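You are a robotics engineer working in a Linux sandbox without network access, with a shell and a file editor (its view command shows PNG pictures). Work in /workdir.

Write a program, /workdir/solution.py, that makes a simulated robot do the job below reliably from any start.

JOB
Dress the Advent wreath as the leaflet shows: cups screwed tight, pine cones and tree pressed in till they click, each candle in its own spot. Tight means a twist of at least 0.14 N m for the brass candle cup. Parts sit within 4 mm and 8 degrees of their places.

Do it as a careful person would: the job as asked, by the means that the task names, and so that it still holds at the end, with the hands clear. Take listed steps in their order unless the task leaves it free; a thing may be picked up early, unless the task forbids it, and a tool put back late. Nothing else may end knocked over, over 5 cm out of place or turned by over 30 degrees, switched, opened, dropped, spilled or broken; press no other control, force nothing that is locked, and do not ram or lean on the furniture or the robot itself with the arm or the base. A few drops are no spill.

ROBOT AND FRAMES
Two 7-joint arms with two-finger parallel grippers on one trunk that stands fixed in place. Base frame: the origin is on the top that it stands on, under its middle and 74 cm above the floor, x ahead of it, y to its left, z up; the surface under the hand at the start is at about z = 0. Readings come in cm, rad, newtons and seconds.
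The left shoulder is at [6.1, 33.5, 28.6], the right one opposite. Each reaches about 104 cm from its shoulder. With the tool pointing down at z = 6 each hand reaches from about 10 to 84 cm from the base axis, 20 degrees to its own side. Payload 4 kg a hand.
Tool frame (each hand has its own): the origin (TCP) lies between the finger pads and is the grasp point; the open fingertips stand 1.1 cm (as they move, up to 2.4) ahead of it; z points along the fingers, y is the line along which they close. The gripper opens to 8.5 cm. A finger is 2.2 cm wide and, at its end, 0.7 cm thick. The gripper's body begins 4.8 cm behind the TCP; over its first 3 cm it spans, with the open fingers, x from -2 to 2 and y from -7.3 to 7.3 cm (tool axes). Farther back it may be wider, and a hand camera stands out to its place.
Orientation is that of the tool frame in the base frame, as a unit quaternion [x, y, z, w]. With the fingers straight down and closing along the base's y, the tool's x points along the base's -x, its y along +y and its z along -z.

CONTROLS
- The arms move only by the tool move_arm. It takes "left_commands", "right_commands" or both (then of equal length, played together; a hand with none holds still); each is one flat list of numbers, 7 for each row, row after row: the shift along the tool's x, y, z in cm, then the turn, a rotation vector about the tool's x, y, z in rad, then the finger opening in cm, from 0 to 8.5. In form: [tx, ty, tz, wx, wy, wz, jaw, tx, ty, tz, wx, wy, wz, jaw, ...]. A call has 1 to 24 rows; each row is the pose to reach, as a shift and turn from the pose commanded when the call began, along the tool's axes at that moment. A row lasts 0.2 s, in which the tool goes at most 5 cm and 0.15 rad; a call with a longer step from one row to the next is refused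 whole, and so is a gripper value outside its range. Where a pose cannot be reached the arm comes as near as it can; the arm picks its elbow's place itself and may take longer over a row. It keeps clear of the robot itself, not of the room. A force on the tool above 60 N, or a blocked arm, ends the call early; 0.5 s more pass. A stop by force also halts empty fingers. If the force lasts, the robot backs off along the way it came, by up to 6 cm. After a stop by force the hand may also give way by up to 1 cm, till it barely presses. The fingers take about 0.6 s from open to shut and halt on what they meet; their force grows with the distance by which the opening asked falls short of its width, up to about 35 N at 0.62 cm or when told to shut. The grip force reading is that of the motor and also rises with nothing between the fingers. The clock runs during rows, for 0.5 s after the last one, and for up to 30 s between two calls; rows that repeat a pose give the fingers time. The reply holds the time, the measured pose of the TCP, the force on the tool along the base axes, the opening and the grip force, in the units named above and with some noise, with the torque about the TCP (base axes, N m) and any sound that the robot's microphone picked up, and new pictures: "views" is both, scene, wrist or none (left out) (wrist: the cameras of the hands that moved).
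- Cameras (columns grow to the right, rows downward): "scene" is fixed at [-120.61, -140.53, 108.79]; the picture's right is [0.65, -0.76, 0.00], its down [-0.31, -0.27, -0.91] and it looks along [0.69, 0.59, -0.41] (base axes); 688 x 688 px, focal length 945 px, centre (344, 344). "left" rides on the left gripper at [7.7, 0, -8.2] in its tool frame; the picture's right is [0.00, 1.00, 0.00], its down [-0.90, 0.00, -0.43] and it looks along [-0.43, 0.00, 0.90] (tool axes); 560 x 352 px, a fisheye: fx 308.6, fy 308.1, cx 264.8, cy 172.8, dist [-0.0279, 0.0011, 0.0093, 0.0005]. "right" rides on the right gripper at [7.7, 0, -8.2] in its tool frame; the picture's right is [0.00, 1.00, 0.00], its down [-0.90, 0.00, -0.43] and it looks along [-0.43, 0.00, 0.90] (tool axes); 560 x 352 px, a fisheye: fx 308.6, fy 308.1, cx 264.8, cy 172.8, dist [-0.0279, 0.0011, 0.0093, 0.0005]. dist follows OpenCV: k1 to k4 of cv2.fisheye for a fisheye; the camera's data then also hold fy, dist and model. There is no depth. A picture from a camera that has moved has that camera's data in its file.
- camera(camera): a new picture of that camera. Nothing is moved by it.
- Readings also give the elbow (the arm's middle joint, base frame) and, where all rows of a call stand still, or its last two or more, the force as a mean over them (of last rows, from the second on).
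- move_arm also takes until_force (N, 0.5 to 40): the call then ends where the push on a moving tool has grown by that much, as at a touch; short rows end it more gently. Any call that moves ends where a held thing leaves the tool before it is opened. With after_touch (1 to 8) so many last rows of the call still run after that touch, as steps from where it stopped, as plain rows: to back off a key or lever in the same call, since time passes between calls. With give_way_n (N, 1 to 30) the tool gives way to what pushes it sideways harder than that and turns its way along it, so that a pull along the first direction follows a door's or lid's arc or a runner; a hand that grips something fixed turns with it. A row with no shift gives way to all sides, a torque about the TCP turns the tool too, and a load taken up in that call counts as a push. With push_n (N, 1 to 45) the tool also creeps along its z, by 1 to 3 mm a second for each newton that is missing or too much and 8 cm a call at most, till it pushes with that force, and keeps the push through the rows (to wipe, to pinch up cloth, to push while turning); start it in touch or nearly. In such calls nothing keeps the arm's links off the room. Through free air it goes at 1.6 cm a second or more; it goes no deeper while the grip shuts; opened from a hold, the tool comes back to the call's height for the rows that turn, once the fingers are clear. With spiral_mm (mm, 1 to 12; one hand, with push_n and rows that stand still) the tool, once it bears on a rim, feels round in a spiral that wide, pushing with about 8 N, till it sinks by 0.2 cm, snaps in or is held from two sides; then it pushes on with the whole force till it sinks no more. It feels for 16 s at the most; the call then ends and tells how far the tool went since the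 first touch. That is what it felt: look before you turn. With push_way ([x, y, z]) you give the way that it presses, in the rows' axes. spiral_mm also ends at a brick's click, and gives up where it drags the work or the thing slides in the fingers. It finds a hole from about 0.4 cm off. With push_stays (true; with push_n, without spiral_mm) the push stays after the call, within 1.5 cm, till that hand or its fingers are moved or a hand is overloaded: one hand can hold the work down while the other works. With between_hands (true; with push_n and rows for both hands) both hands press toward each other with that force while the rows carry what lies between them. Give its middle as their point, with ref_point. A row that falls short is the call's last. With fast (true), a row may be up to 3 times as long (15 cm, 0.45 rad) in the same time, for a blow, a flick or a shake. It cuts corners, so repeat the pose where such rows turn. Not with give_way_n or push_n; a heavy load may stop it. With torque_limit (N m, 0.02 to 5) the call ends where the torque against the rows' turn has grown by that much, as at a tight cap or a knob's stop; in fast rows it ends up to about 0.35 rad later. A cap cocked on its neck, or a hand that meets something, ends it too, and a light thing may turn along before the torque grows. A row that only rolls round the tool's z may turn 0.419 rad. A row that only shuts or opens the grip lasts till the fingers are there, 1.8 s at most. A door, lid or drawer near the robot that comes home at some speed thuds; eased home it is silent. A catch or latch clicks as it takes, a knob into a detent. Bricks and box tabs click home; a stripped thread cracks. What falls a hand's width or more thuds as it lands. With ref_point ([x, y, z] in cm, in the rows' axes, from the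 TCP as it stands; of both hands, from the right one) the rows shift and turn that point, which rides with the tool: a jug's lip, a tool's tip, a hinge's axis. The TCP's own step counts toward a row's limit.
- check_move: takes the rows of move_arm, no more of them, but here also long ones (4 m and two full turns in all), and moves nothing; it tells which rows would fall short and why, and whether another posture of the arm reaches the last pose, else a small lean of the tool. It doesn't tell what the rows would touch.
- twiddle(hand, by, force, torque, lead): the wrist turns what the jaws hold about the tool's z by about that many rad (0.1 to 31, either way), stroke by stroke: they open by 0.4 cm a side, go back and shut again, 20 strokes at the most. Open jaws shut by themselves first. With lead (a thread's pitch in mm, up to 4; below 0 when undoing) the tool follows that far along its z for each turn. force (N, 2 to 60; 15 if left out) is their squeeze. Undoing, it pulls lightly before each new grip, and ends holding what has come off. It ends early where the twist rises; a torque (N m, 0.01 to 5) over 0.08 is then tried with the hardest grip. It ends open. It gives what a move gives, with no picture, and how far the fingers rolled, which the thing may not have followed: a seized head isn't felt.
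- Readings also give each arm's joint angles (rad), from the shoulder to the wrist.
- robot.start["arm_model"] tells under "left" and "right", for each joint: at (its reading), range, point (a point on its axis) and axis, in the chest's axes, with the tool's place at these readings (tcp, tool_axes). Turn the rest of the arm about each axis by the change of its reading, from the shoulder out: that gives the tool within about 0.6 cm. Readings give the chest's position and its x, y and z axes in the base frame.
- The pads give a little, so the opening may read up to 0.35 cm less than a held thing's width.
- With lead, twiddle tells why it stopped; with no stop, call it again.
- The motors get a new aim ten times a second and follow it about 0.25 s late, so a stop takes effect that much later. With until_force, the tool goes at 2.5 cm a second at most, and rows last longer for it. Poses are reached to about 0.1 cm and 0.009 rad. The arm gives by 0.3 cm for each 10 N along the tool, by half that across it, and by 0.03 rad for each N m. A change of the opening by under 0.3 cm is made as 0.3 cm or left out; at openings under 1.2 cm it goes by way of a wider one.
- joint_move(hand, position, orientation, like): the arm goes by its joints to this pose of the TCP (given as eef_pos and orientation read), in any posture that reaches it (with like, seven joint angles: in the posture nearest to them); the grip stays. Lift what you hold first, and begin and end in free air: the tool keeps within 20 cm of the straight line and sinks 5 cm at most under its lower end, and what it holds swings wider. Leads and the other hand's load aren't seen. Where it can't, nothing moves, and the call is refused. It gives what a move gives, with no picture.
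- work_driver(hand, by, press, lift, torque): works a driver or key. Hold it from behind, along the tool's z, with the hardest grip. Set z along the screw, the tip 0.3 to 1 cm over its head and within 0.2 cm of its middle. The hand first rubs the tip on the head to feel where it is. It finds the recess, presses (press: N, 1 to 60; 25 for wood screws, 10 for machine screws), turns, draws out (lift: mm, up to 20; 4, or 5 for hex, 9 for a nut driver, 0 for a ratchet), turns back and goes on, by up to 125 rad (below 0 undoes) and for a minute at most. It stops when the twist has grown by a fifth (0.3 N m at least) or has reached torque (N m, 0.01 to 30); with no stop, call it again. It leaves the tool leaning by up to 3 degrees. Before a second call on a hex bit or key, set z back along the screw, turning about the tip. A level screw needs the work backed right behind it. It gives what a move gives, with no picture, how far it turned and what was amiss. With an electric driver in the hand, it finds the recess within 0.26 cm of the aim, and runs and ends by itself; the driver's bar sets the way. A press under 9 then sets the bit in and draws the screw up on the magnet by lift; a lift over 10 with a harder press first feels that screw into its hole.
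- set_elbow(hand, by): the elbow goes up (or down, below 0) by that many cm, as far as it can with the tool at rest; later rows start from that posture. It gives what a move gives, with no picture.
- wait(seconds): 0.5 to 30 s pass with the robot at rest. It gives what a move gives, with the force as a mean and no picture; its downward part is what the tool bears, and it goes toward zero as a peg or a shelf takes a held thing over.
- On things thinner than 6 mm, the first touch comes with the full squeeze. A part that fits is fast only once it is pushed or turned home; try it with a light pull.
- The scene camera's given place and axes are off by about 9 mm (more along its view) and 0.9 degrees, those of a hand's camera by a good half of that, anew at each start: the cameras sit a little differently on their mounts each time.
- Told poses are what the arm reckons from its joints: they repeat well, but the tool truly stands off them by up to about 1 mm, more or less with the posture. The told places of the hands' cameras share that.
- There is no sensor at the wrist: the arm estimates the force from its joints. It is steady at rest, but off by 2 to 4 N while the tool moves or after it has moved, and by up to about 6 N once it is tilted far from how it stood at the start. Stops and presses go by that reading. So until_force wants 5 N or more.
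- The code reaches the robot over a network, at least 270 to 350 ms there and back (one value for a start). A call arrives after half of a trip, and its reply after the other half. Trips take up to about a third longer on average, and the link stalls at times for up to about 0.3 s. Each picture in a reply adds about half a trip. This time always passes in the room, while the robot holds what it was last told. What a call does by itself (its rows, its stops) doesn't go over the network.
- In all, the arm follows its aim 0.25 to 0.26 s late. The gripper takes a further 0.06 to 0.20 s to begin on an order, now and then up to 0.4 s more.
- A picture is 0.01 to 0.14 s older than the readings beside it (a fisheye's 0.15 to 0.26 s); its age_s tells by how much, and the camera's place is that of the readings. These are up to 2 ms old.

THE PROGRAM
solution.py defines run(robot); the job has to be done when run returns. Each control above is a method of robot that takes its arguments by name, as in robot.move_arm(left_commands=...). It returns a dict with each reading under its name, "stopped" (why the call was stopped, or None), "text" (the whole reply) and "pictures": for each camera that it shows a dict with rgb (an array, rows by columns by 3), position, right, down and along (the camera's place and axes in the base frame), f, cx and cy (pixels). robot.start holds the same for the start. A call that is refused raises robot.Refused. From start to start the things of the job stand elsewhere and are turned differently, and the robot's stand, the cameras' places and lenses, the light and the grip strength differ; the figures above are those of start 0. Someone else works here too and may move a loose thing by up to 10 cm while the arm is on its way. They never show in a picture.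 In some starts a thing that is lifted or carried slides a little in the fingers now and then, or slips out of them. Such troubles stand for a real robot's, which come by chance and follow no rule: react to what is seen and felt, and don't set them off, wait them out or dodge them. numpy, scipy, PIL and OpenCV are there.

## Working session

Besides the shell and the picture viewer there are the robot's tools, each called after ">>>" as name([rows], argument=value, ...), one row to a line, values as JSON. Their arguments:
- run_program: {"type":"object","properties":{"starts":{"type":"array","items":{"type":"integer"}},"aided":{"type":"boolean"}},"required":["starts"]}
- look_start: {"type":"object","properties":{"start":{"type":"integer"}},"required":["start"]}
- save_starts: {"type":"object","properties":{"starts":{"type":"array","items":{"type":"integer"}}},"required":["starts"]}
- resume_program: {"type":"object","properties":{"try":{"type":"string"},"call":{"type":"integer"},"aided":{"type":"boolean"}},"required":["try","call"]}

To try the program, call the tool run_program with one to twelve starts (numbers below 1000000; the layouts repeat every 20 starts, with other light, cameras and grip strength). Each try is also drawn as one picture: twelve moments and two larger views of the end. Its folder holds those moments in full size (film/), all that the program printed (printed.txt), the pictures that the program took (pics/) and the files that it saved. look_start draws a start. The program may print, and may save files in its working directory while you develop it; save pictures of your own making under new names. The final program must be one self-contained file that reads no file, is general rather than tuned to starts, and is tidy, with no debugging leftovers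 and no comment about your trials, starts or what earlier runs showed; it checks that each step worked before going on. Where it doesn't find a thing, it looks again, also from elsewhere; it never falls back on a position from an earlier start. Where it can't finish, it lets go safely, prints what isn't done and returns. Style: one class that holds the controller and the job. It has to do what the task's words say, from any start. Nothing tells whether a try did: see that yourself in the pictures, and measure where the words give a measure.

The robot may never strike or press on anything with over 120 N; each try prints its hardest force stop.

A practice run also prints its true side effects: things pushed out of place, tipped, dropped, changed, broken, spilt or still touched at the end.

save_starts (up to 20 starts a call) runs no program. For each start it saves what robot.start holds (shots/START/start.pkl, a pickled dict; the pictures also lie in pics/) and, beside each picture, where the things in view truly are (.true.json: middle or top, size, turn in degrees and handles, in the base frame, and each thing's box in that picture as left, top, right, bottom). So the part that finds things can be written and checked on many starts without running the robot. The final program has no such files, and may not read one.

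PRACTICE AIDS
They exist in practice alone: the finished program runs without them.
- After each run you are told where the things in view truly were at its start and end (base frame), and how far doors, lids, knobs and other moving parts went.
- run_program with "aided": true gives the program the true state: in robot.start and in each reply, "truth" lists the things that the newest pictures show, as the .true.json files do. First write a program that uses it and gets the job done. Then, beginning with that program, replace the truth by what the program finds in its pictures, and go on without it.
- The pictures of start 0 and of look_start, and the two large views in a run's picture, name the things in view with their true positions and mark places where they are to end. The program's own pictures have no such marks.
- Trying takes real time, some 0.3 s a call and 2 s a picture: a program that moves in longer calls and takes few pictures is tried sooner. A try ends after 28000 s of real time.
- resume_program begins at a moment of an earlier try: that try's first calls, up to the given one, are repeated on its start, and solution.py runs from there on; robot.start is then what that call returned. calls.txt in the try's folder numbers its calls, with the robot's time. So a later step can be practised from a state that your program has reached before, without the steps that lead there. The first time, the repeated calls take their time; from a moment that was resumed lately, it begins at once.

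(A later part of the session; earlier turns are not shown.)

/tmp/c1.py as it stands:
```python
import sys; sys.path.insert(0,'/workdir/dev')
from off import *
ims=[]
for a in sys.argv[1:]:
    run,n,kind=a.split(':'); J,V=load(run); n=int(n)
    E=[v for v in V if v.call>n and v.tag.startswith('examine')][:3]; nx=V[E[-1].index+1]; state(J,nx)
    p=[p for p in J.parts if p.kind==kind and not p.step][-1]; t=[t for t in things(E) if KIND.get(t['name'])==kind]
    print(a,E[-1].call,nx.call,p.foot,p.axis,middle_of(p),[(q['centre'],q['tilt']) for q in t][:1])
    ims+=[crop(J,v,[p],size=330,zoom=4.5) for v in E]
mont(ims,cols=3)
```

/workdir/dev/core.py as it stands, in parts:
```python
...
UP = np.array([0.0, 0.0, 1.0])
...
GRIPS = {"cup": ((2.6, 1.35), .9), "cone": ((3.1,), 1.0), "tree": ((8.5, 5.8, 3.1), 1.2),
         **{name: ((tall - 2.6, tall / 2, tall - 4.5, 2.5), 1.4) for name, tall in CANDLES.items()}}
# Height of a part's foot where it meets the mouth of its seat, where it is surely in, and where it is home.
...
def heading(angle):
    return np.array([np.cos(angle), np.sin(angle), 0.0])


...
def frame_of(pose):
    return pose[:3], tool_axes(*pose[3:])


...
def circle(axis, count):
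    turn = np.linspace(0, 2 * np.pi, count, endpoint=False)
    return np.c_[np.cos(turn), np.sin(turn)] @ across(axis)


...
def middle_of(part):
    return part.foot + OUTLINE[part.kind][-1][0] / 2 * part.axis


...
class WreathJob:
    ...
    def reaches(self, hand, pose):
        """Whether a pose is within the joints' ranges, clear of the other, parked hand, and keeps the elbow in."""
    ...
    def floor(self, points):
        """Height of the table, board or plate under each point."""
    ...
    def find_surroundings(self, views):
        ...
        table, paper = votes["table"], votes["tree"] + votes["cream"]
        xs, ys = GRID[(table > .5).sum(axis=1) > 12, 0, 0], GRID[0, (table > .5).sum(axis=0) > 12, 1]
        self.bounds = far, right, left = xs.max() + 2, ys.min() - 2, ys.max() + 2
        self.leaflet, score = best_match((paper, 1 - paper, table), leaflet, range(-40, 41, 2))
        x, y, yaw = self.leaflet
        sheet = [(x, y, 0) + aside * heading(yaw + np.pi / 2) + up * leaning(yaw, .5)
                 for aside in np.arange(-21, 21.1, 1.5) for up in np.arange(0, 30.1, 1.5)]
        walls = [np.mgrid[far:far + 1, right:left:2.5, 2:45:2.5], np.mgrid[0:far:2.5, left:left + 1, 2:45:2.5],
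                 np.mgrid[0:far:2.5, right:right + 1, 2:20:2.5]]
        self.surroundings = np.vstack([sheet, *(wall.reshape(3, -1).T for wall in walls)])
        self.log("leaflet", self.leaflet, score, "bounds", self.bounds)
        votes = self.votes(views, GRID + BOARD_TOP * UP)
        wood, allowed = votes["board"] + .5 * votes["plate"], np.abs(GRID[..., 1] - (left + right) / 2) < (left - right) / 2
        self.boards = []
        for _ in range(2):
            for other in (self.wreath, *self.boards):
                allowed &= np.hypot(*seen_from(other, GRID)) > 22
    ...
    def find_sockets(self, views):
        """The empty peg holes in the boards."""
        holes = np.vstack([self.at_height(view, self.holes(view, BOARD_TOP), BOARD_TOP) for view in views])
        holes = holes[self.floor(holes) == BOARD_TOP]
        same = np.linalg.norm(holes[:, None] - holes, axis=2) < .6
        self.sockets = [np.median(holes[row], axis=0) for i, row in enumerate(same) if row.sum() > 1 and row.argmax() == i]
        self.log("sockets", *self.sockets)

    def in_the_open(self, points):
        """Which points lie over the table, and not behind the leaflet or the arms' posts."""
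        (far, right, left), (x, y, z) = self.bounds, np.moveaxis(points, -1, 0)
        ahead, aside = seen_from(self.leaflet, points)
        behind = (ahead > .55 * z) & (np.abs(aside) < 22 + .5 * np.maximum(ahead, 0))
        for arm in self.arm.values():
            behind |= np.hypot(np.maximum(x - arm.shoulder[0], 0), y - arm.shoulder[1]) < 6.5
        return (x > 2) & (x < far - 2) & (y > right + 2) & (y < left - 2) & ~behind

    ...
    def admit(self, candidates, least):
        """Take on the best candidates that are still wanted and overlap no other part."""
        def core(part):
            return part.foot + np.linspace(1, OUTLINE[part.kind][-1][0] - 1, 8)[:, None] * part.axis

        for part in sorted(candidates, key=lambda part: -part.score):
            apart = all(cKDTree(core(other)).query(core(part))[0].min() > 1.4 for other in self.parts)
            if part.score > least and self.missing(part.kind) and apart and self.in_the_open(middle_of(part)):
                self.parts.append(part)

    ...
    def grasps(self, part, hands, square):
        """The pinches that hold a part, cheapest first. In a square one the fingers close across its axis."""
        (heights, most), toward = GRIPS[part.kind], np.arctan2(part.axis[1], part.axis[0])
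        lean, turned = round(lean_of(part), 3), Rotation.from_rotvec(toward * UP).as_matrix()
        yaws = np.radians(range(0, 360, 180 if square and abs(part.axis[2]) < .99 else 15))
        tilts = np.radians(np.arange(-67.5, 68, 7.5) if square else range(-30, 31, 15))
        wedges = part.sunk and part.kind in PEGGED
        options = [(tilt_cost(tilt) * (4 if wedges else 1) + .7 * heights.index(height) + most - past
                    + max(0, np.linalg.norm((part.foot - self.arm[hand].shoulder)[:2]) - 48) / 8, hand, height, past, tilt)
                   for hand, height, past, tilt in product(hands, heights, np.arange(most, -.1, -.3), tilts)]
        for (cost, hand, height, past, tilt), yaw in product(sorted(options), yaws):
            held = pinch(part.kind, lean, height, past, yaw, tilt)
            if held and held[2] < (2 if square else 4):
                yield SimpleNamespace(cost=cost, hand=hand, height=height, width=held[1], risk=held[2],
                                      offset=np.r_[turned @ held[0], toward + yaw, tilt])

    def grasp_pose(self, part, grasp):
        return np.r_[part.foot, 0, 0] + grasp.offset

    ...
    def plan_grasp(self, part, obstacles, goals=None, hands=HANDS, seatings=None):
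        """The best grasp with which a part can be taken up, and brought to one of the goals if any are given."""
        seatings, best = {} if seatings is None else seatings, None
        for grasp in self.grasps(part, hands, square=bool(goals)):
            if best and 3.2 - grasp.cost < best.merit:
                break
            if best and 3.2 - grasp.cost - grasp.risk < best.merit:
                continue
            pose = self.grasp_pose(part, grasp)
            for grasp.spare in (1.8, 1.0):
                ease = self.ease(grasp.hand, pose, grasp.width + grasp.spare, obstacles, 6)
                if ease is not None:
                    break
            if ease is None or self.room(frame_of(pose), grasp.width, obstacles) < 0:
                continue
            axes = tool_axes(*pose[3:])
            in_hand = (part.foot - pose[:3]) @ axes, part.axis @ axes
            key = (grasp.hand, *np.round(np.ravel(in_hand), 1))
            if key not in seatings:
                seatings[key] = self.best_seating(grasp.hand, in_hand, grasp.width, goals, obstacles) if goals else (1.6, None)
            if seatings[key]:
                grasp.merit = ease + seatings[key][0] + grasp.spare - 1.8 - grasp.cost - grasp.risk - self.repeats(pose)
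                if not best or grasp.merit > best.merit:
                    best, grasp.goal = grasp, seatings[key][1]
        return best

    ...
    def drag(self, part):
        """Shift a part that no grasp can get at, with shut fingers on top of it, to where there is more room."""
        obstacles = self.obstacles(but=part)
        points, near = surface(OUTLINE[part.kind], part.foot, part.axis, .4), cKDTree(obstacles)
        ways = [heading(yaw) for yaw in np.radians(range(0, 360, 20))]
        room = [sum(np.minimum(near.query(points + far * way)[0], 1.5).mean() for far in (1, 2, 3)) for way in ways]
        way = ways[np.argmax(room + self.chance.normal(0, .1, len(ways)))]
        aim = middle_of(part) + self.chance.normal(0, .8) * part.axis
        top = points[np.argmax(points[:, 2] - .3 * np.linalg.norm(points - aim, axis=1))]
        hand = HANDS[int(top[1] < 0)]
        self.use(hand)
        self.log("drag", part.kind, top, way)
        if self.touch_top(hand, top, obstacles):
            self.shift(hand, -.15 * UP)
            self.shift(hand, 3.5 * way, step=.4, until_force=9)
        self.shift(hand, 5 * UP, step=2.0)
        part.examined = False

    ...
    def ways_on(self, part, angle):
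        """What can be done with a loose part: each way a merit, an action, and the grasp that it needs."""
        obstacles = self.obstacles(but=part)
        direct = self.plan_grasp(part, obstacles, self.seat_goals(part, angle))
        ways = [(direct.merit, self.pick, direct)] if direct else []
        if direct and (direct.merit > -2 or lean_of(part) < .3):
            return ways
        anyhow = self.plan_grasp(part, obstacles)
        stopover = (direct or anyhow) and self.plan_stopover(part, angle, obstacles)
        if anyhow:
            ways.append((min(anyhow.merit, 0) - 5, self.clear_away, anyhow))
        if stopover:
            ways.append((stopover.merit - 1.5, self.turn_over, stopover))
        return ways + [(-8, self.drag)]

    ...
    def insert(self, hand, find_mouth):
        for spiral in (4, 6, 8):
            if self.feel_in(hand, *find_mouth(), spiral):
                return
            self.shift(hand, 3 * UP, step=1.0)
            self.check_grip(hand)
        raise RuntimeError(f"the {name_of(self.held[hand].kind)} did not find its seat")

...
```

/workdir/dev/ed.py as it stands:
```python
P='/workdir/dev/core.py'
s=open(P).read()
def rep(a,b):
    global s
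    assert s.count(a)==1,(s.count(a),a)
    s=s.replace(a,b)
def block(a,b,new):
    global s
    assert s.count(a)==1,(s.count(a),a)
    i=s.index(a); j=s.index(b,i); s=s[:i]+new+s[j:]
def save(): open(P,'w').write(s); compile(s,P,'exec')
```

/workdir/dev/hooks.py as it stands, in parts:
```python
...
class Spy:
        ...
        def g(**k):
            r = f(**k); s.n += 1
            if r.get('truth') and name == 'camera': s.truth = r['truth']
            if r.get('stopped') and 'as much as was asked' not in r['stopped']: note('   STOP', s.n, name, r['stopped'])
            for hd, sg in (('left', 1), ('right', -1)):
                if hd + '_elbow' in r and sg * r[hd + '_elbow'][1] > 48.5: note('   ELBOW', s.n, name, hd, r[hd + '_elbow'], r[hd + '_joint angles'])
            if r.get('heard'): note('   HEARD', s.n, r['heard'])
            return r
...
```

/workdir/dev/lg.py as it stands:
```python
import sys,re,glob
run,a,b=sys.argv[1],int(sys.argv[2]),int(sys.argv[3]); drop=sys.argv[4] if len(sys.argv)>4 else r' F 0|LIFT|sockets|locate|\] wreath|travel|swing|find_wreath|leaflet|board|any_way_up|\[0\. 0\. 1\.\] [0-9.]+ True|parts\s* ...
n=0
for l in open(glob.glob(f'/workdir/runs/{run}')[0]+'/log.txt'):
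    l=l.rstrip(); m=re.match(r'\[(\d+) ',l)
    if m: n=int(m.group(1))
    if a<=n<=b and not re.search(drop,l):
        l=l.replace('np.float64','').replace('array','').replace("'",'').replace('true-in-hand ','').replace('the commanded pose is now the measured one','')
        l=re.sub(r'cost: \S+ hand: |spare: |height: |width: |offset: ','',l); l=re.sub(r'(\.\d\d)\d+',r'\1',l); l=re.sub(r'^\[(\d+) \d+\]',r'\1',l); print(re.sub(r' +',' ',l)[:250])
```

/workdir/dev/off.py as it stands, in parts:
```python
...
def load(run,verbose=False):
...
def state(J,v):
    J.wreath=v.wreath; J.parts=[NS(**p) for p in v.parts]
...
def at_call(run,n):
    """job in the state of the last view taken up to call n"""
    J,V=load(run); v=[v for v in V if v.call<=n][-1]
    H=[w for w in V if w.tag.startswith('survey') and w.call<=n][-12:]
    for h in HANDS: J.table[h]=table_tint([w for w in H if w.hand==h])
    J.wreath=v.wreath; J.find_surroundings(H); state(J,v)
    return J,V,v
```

View /workdir/pics/m.png

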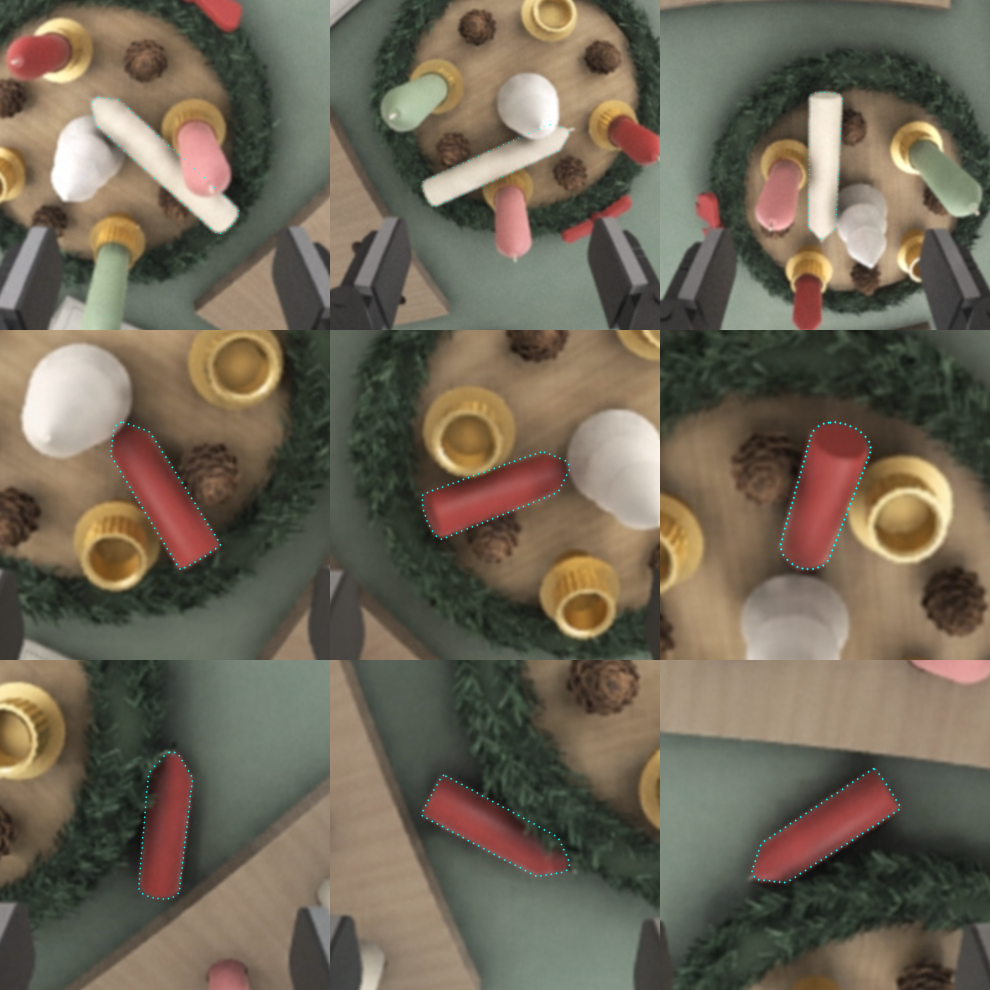

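```bash
cd /workdir && python3 - <<'E'
import sys,re; sys.path.insert(0,'dev')
from ed import *
rep("((tall - 2.6, tall / 2, tall - 4.5, 2.5), 1.4)","((tall - 2.6, tall / 2, tall - 4.5, 2.5, tall - 1.6, 1.3, .4), 1.4)")
rep("else range(-30, 31, 15))","else range(-45, 46, 15))")
rep('''    def in_the_open(self, points):''','''    def in_the_open(self, points, margin=2):''')
rep("(x > 2) & (x < far - 2) & (y > right + 2) & (y < left - 2) & ~behind","(x > margin) & (x < far - margin) & (y > right + margin) & (y < left - margin) & ~behind")
rep("self.in_the_open(middle_of(part)):","self.in_the_open(middle_of(part), -1):")
rep("np.mgrid[0:far:2.5, right:right + 1, 2:20:2.5]","np.mgrid[0:far:2.5, right - 4:right - 3, 2:20:2.5]")
save()
E
cat > /tmp/w1.py <<'E'
import sys,re; sys.path.insert(0,'/workdir/dev')
from off import *
from multiprocessing import Pool
def one(a):
    run,n,kind,angle=a.split(':'); n=int(n); J,V=load(run)
    E=[v for v in V if v.call>n and v.tag.startswith('examine')][:3]; nx=V[E[-1].index+1]
    J,V,v=at_call(run,E[-1].call); J.find_sockets([w for w in V if w.tag.startswith('survey') and w.call<=E[-1].call][-12:]); state(J,V[nx.index])
    p=[p for p in J.parts if p.kind==kind and not p.step][-1]; t=time.time()
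    W=J.ways_on(p,eval(angle)); s=f'{a} @{E[-1].call} {p.foot} {p.axis} {time.time()-t:.0f}s'
    for m,f,*g in W:
        if g: g=g[0]; s+=f'\n    {f.__name__} {m:.1f} {g.hand} h{g.height} w{g.width:.1f} risk{g.risk:.1f} spare{g.spare} {g.offset}'
    return s
if __name__=='__main__':
    for s in Pool(2).imap(one,sys.argv[1:]): print(s,flush=True)
E
grep -h "dropped" runs/025_start4[46]/printed.txt runs/025_start57/printed.txt | tr '\n' ';'; echo; python3 /tmp/w1.py 031_start502:853:cream:135 031_start511:716:red:45 031_start512:787:red:45
```

```text
357 ('cone', 90) dropped on purpose;818 ('cone', 180) dropped on purpose;1234 ('cream', 135) dropped on purpose;325 ('cone', 180) dropped on purpose;521 ('cone', 270) dropped on purpose;739 ('red', 45) dropped on purpose;392 ('cone', 180) dropped on purpose;
031_start502:853:cream:135 @913 [34.06 21.46  6.69] [-0.16 -0.98 -0.13] 159s
    clear_away -7.7 left h0.4 w2.2 risk0.2 spare1.8 [-0.06 -0.39  1.04 -1.74  0.  ]
    turn_over -4.8 left h0.4 w2.2 risk0.2 spare1.8 [-0.06 -0.39  1.64 -1.74  0.  ]
031_start511:716:red:45 @777 [38.67 14.6   6.55] [-0.35 -0.8  -0.49] 172s
    clear_away -11.8 left h0.4 w2.3 risk2.4 spare1.8 [0.07 0.8  1.78 1.42 0.52]
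031_start512:787:red:45 @843 [32.5  27.34  1.14] [-0.75 -0.66 -0.  ] 7s
```

```bash
cd /workdir && python3 - <<'E'
import sys,re; sys.path.insert(0,'dev')
from ed import *
rep("for grasp.spare in (1.8, 1.0):","for grasp.spare in (1.8, 1.0, .5):")
save()
E
cat > /tmp/w2.py <<'E'
import sys; sys.argv=sys.argv[:1]; exec(open('/tmp/w1.py').read().split("if __name__")[0])
import cProfile,pstats
cProfile.run("print(one('031_start511:716:red:45'))",'/tmp/prof'); pstats.Stats('/tmp/prof').sort_stats('cumtime').print_stats('core.py',10)
E
(python3 /tmp/w2.py | cut -c1-130 | grep -v '^$' | tail -18) & timeout 550 python3 /tmp/w1.py 025_start44:1234:cream:135 025_start46:739:red:45; wait
```

```text
025_start44:1234:cream:135 @1295 [39.6   4.83  3.38] [-0.25  0.91  0.32] 48s
025_start46:739:red:45 @794 [28.67  5.72  3.43] [ 0.52 -0.86  0.01] 44s
031_start511:716:red:45 @777 [38.67 14.6   6.55] [-0.35 -0.8  -0.49] 292s
    clear_away -11.8 left h0.4 w2.3 risk2.4 spare1.8 [0.07 0.8  1.78 1.42 0.52]
Sun Jan  3 10:41:16 2027    /tmp/prof
         70427706 function calls (70427675 primitive calls) in 295.751 seconds
   Ordered by: cumulative time
   List reduced from 395 to 72 due to restriction <'core.py'>
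   List reduced from 72 to 10 due to restriction <10>
   ncalls  tottime  percall  cumtime  percall filename:lineno(function)
        1    0.000    0.000  292.157  292.157 /workdir/dev/core.py:1255(ways_on)
       76    1.027    0.014  292.064    3.843 /workdir/dev/core.py:1043(plan_grasp)
   300947    1.385    0.000  270.152    0.001 /workdir/dev/core.py:486(ease)
        1    0.002    0.002  242.009  242.009 /workdir/dev/core.py:1088(plan_stopover)
   177798   27.441    0.000  210.886    0.001 /workdir/dev/core.py:467(room)
   180646   35.061    0.000  119.232    0.001 /workdir/dev/core.py:166(box_distance)
   870397    0.413    0.000   60.564    0.000 /workdir/dev/core.py:489(<genexpr>)
   569450    6.590    0.000   60.151    0.000 /workdir/dev/core.py:329(reaches)
  1821984    5.776    0.000   41.076    0.000 /workdir/dev/core.py:92(tool_axes)
   520631   11.735    0.000   40.134    0.000 /workdir/dev/core.py:309(posture)
```

```bash
cd /workdir && python3 /tmp/c1.py 025_start44:1234:cream 025_start46:739:red; python3 dev/lg.py 031_start511 777 924 | grep -v examined | cut -c1-100 | head -12
```

```text
025_start44:1234:cream 1295 1307 [39.6   4.83  3.38] [-0.25  0.91  0.32] [38.08 10.3   5.31] [([38.1, 10.3, 5.3], 72)]
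025_start46:739:red 794 824 [28.67  5.72  3.43] [ 0.52 -0.86  0.01] [30.61  2.51  3.45] [([30.5, 2.4, 3.5], 90)]
777 ways drag -8.0
777 drag red [38.34 14.16 7.51] [0.5 0.87 0. ]
799 ways drag -8.0
799 drag red [38.41 14.3 7.38] [0.77 0.64 0. ]
821 ways drag -8.0
821 drag red [38.41 14.3 7.37] [0.5 0.87 0. ]
845 ways drag -8.0
845 drag red [38.2 13.87 7.29] [0.5 0.87 0. ]
867 ways drag -8.0
867 drag red [38.21 13.9 7.28] [0.5 0.87 0. ]
891 ways drag -8.0
891 drag red [38.22 13.91 7.25] [0.5 0.87 0. ]
```

View /workdir/pics/m.png

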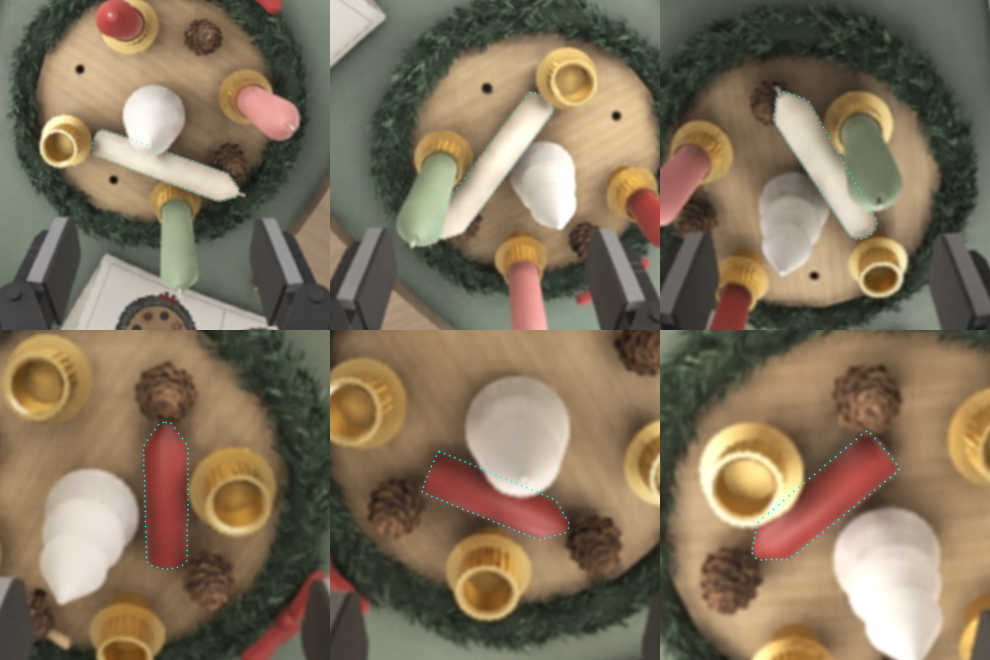

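```bash
cd /workdir && python3 - <<'E'
import sys,re; sys.path.insert(0,'dev')
from ed import *
block('''            pose = self.grasp_pose(part, grasp)
            for grasp.spare in''','''            if key not in seatings:''','''            pose = self.grasp_pose(part, grasp)
            place, axes = frame_of(pose)
            in_hand = (part.foot - place) @ axes, part.axis @ axes
            key = (grasp.hand, *np.round(np.ravel(in_hand), 1))
            if not seatings.get(key, True) or not self.reaches(grasp.hand, pose):
                continue
            if self.room((place, axes), grasp.width, obstacles) < 0:
                continue
            for grasp.spare in (1.8, 1.0, .5):
                ease = self.ease(grasp.hand, pose, grasp.width + grasp.spare, obstacles, 6)
                if ease is not None:
                    break
            else:
                continue
''')
block('''        ways = [heading(yaw) for yaw in np.radians(range(0, 360, 20))]''','''        aim = middle_of(part) + self.chance''','''        ways = circle(UP, 18)
        moved = points + ways[:, None, None] * np.c_[1:4][:, None]
        room = np.where(moved[..., 2] > self.floor(moved) - .3, np.minimum(near.query(moved)[0], 1.5), -3)
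        way = ways[np.argmax(room.mean(axis=(1, 2)) + self.chance.normal(0, .035, len(ways)))]
''')
rep("min(anyhow.merit, 0) - 5","min(anyhow.merit, 0) / 2 - 5")
save()
E
cat > /tmp/d1.py <<'E'
import sys; sys.path.insert(0,'/workdir/dev')
from off import *
J,V,v=at_call('031_start512',843); state(J,V[v.index+1]); p=[p for p in J.parts if p.kind=='red' and not p.step][-1]
J.use=lambda h:None; J.touch_top=lambda *a:False; J.shift=lambda *a,**k:None
W=[]; J.log=lambda *w:W.append(w)
for i in range(3):
    J.drag(p); print(W[-1]); p.foot=p.foot+2.5*W[-1][-1]; t=time.time()
    print(p.foot,[(round(m,1),f.__name__) for m,f,*g in J.ways_on(p,45)],time.time()-t)
E
python3 /tmp/d1.py & python3 /tmp/w1.py 031_start511:716:red:45; wait; python3 dev/lg.py 031_start512 843 999 | grep -v ways | cut -c1-100
```

```text
031_start511:716:red:45 @777 [38.67 14.6   6.55] [-0.35 -0.8  -0.49] 90s
    clear_away -8.4 left h0.4 w2.3 risk2.4 spare1.8 [0.07 0.8  1.78 1.42 0.52]
('drag', 'red', array([29.47, 24.78,  2.23]), array([-0.98,  0.17,  0.  ]))
[30.04 27.78  1.14] [(np.float64(-6.9), 'clear_away'), (np.float64(-5.9), 'turn_over'), (-8, 'drag')] 55.25790309906006
('drag', 'red', array([27.3 , 25.48,  2.23]), array([-0.98, -0.17,  0.  ]))
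[27.58 27.34  1.14] [(np.float64(-7.3), 'pick'), (np.float64(-7.6), 'clear_away'), (np.float64(-7.4), 'turn_over'), (-8, 'drag')] 54.67068839073181
('drag', 'red', array([24.54, 24.78,  2.23]), array([-0.34, -0.94,  0.  ]))
[26.72 25.    1.14] [(np.float64(-5.7), 'pick'), (np.float64(-6.0), 'clear_away'), (np.float64(-3.6), 'turn_over'), (-8, 'drag')] 58.86047291755676
843 examined red [32.5 27.34 1.14] [-0.75 -0.66 -0. ] 0.67
843 drag red [29.47 24.78 2.23] [-0.5 0.87 0. ]
869 examined red [32.37 27.63 1.09] [-0.76 -0.65 0.01] 0.72
869 drag red [29.61 25.38 2.22] [-0.17 0.98 0. ]
893 examined red [31.8 29.15 1.05] [-0.9 -0.43 0.01] 0.78
893 drag red [28.2 27.52 2.18] [-1. 0. 0.]
917 examined red [30.26 29.07 1.11] [-0.99 -0.17 -0. ] 0.75
917 drag red [27.51 28.69 2.2 ] [ 0.94 -0.34 0. ]
941 examined red [30.45 29.02 1.07] [-0.99 -0.15 0. ] 0.74
941 drag red [26.52 28.5 2.18] [0.5 0.87 0. ]
965 examined red [30.67 29. 1.1 ] [-1. 0.05 -0. ] 0.6
965 drag red [26.71 29.28 2.2 ] [1. 0. 0.]
990 examined red [32.35 28.99 1.09] [-1. 0.05 0. ] 0.58
990 drag red [28.39 29.28 2.19] [0.77 0.64 0. ]
999 TROUBLE the red candle could not be brought into a pose to work from
```

```bash
cd /workdir && python3 dev/lg.py 031_start505 400 456 'F 0|sockets|\] wreath|swing|travel|any_way' | cut -c1-210; echo; python3 dev/lg.py 031_start507 930 992 | cut -c1-200; echo; python3 dev/lg.py 031_start516 598 606 'xxx'| cut -c1-150; echo;  python3 dev/lg.py 031_start517 680 705 | cut -c1-200
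```

```text
406 examined tree [42.25 32.15 4.83] [-0.93 -0.32 -0.18] 0.47
406 stopovers 1.8 26 -1.15 0.14
406 ways clear_away -5.0 turn_over -2.7 drag -8.0
406 plan tree [42.25 32.15 4.83] [-0.93 -0.32 -0.18] {left, 3.1, 4.84, risk: 1.1, [-2.88, -0.99, 0.42, 0.33, 0.0], 1.8, merit: -1.15, goal: (([ 31.68, -19.64, 5.14]), (5.23), -1.8)}
411 locate tree 0.39 [-0. 0.]
413 locate tree 0.39 [ 0.01 -0.02]
417 gripped 4.76 at [39.37 31.15 5.25 0.33 0. ]
418 LIFT tree left 0 1.6 0.7
448 examined tree [ 32.09 -19.44 4.89] [-0.51 0.84 -0.19] 0.43
448 ways pick -0.6
448 plan tree [ 32.09 -19.44 4.89] [-0.51 0.84 -0.19] {right, 8.5, 2.9, risk: 0.0, [-4.78, 7.76, -0.28, 2.12, 0.52], 1.8, merit: -0.61, goal: (([35.46, 11.13, 1.8 ]), (2.61), 0)}
453 locate tree 0.43 [-0.01 -0.01]
454 TROUBLE the hand met something on its way to the tree

944 examined green [31.25 25.24 0. ] [0. 0. 1.] 0.49
944 ways pick 3.1
944 plan green [31.25 25.24 0. ] [0. 0. 1.] {left, 7.9, 2.2, risk: 0.03, [-0.0, -0.0, 8.99, 6.02, 0.0], 1.8, merit: 3.07, goal: (([39.33, 11.33, 5. ]), (5.75), 0)}
955 gripped 2.19 at [31.17 25.32 8.99 6.02 0. ]
960 view 172 sight_seat:1297 err [ 0.05 -0.02 -0.03] tilt 0 vs 0 gap 2.16
960 held green 0.39 [-0.21 0.02 0.44] [ 0.03 -0. -1. ]
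962 view 173 feel_in:1315 err [ 0.12 0.06 -0.42] tilt 2 vs 1 gap 2.16 BIG
962 held green 0.41 [ 0.01 -0.02 0.06] [ 0.03 -0. -1. ]
964 touch [39.37 11.27 6.55] [39.35 11.36 7. ] [-1.4, -1.1, 0.4]
 STOP 965 move_arm stopped in row 2 (left hand): it sank and bears again, or is held from two sides; 
965 press 10 {spiral_mm: 4} [39.26 11.32 14.1 ] [-0.7, -0.7, -1.1]
970 view 174 sight_seat:1297 err [ 0.04 0. -0.39] tilt 0 vs 1 gap 2.16 BIG
970 held green 0.4 [-0.19 -0.03 0.08] [ 0.06 0. -1. ]
972 view 175 feel_in:1315 err [ 0.06 0.05 -0.46] tilt 0 vs 1 gap 2.16 BIG
972 held green 0.42 [-0.2 -0.02 -0. ] [ 0.06 -0. -1. ]
977 touch [39.35 11.29 4.58] [39.37 11.35 7. ] [-4.7, -2.1, 1.4]
982 view 176 sight_seat:1297 err [ 0.16 0.02 -0.53] tilt 1 vs 0 gap 2.16 BIG
982 held green 0.39 [-0.23 -0.05 0.1 ] [ 0.06 0. -1. ]
984 view 177 feel_in:1315 err [ 0.08 -0.04 -0.46] tilt 1 vs 0 gap 2.16 BIG
984 held green 0.42 [-0.27 -0.04 0.05] [ 0.07 0. -1. ]
989 touch [39.34 11.38 4.58] [39.38 11.36 7. ] [-2.5, -0.7, -0.6]
990 TROUBLE the green candle did not find its seat

600 travel left [ 7.48 -18.32 16.05 0.43 -0.1 ] height 34.05 score 1.8
601 swing left [ 5.49 -19.36 33.93]
601 WRONG refused left [ 1.57 0.5 0. 1.09 -0.03 1.53 0.01]
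601 DRIFT before 0.01 after 1.01 left [ 1.57 0.5 0. 1.09 -0.03 1.53 0.01]
601 swing left [ 6.48 -18.82 33.93]
601 WRONG refused left [ 1.58 0.51 0. 1.07 0.03 1.57 -1.01]
601 DRIFT before 0.01 after 2.02 left [ 1.58 0.51 0. 1.07 0.03 1.57 -1.01]
601 swing left [ 7.48 -18.32 34.05]
604 any_way_up cone [ 3.37 -19.65 2.1 ] [ 0.94 0.25 -0.23] 0.42 upright 0
604 examined cone [ 3.37 -19.65 2.1 ] [ 0.94 0.25 -0.23] 0.42
604 ways pick -4.9 clear_away -5.0 turn_over -1.5 drag -8.0
604 plan cone [ 3.37 -19.65 2.1 ] [ 0.94 0.25 -0.23] {left, 3.1, 2.86, risk: 0.75, [3.94, 1.07, 0.68, 0.26, 0.65], 1.8, merit: -0.02, goal: (([ 35.81,
604 travel left [ 7.31 -18.58 8.78 0.26 0.65] height 32.05 score 1.8
605 swing left [ 6.6 -16.95 30.11]
606 swing left [ 7.31 -18.58 32.05]

688 examined cone [ 34.3 -20.04 2.22] [ 0.86 0.45 -0.23] 0.42
688 ways clear_away -5.9 drag -8.0
688 plan cone [ 34.3 -20.04 2.22] [ 0.86 0.45 -0.23] {right, 3.1, 5.47, risk: 3.67, [2.4, 1.34, 0.36, 1.79, 0.0], 1.8, merit: -0.87, goal: None}
698 gripped 5.45 at [ 36.72 -18.7 2.58 1.79 0. ]
 STOP 704 move_arm stopped in row 16 (right hand): the held thing left the tool; 
704 LOST cone
704 TROUBLE a part slipped out of the right hand
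```

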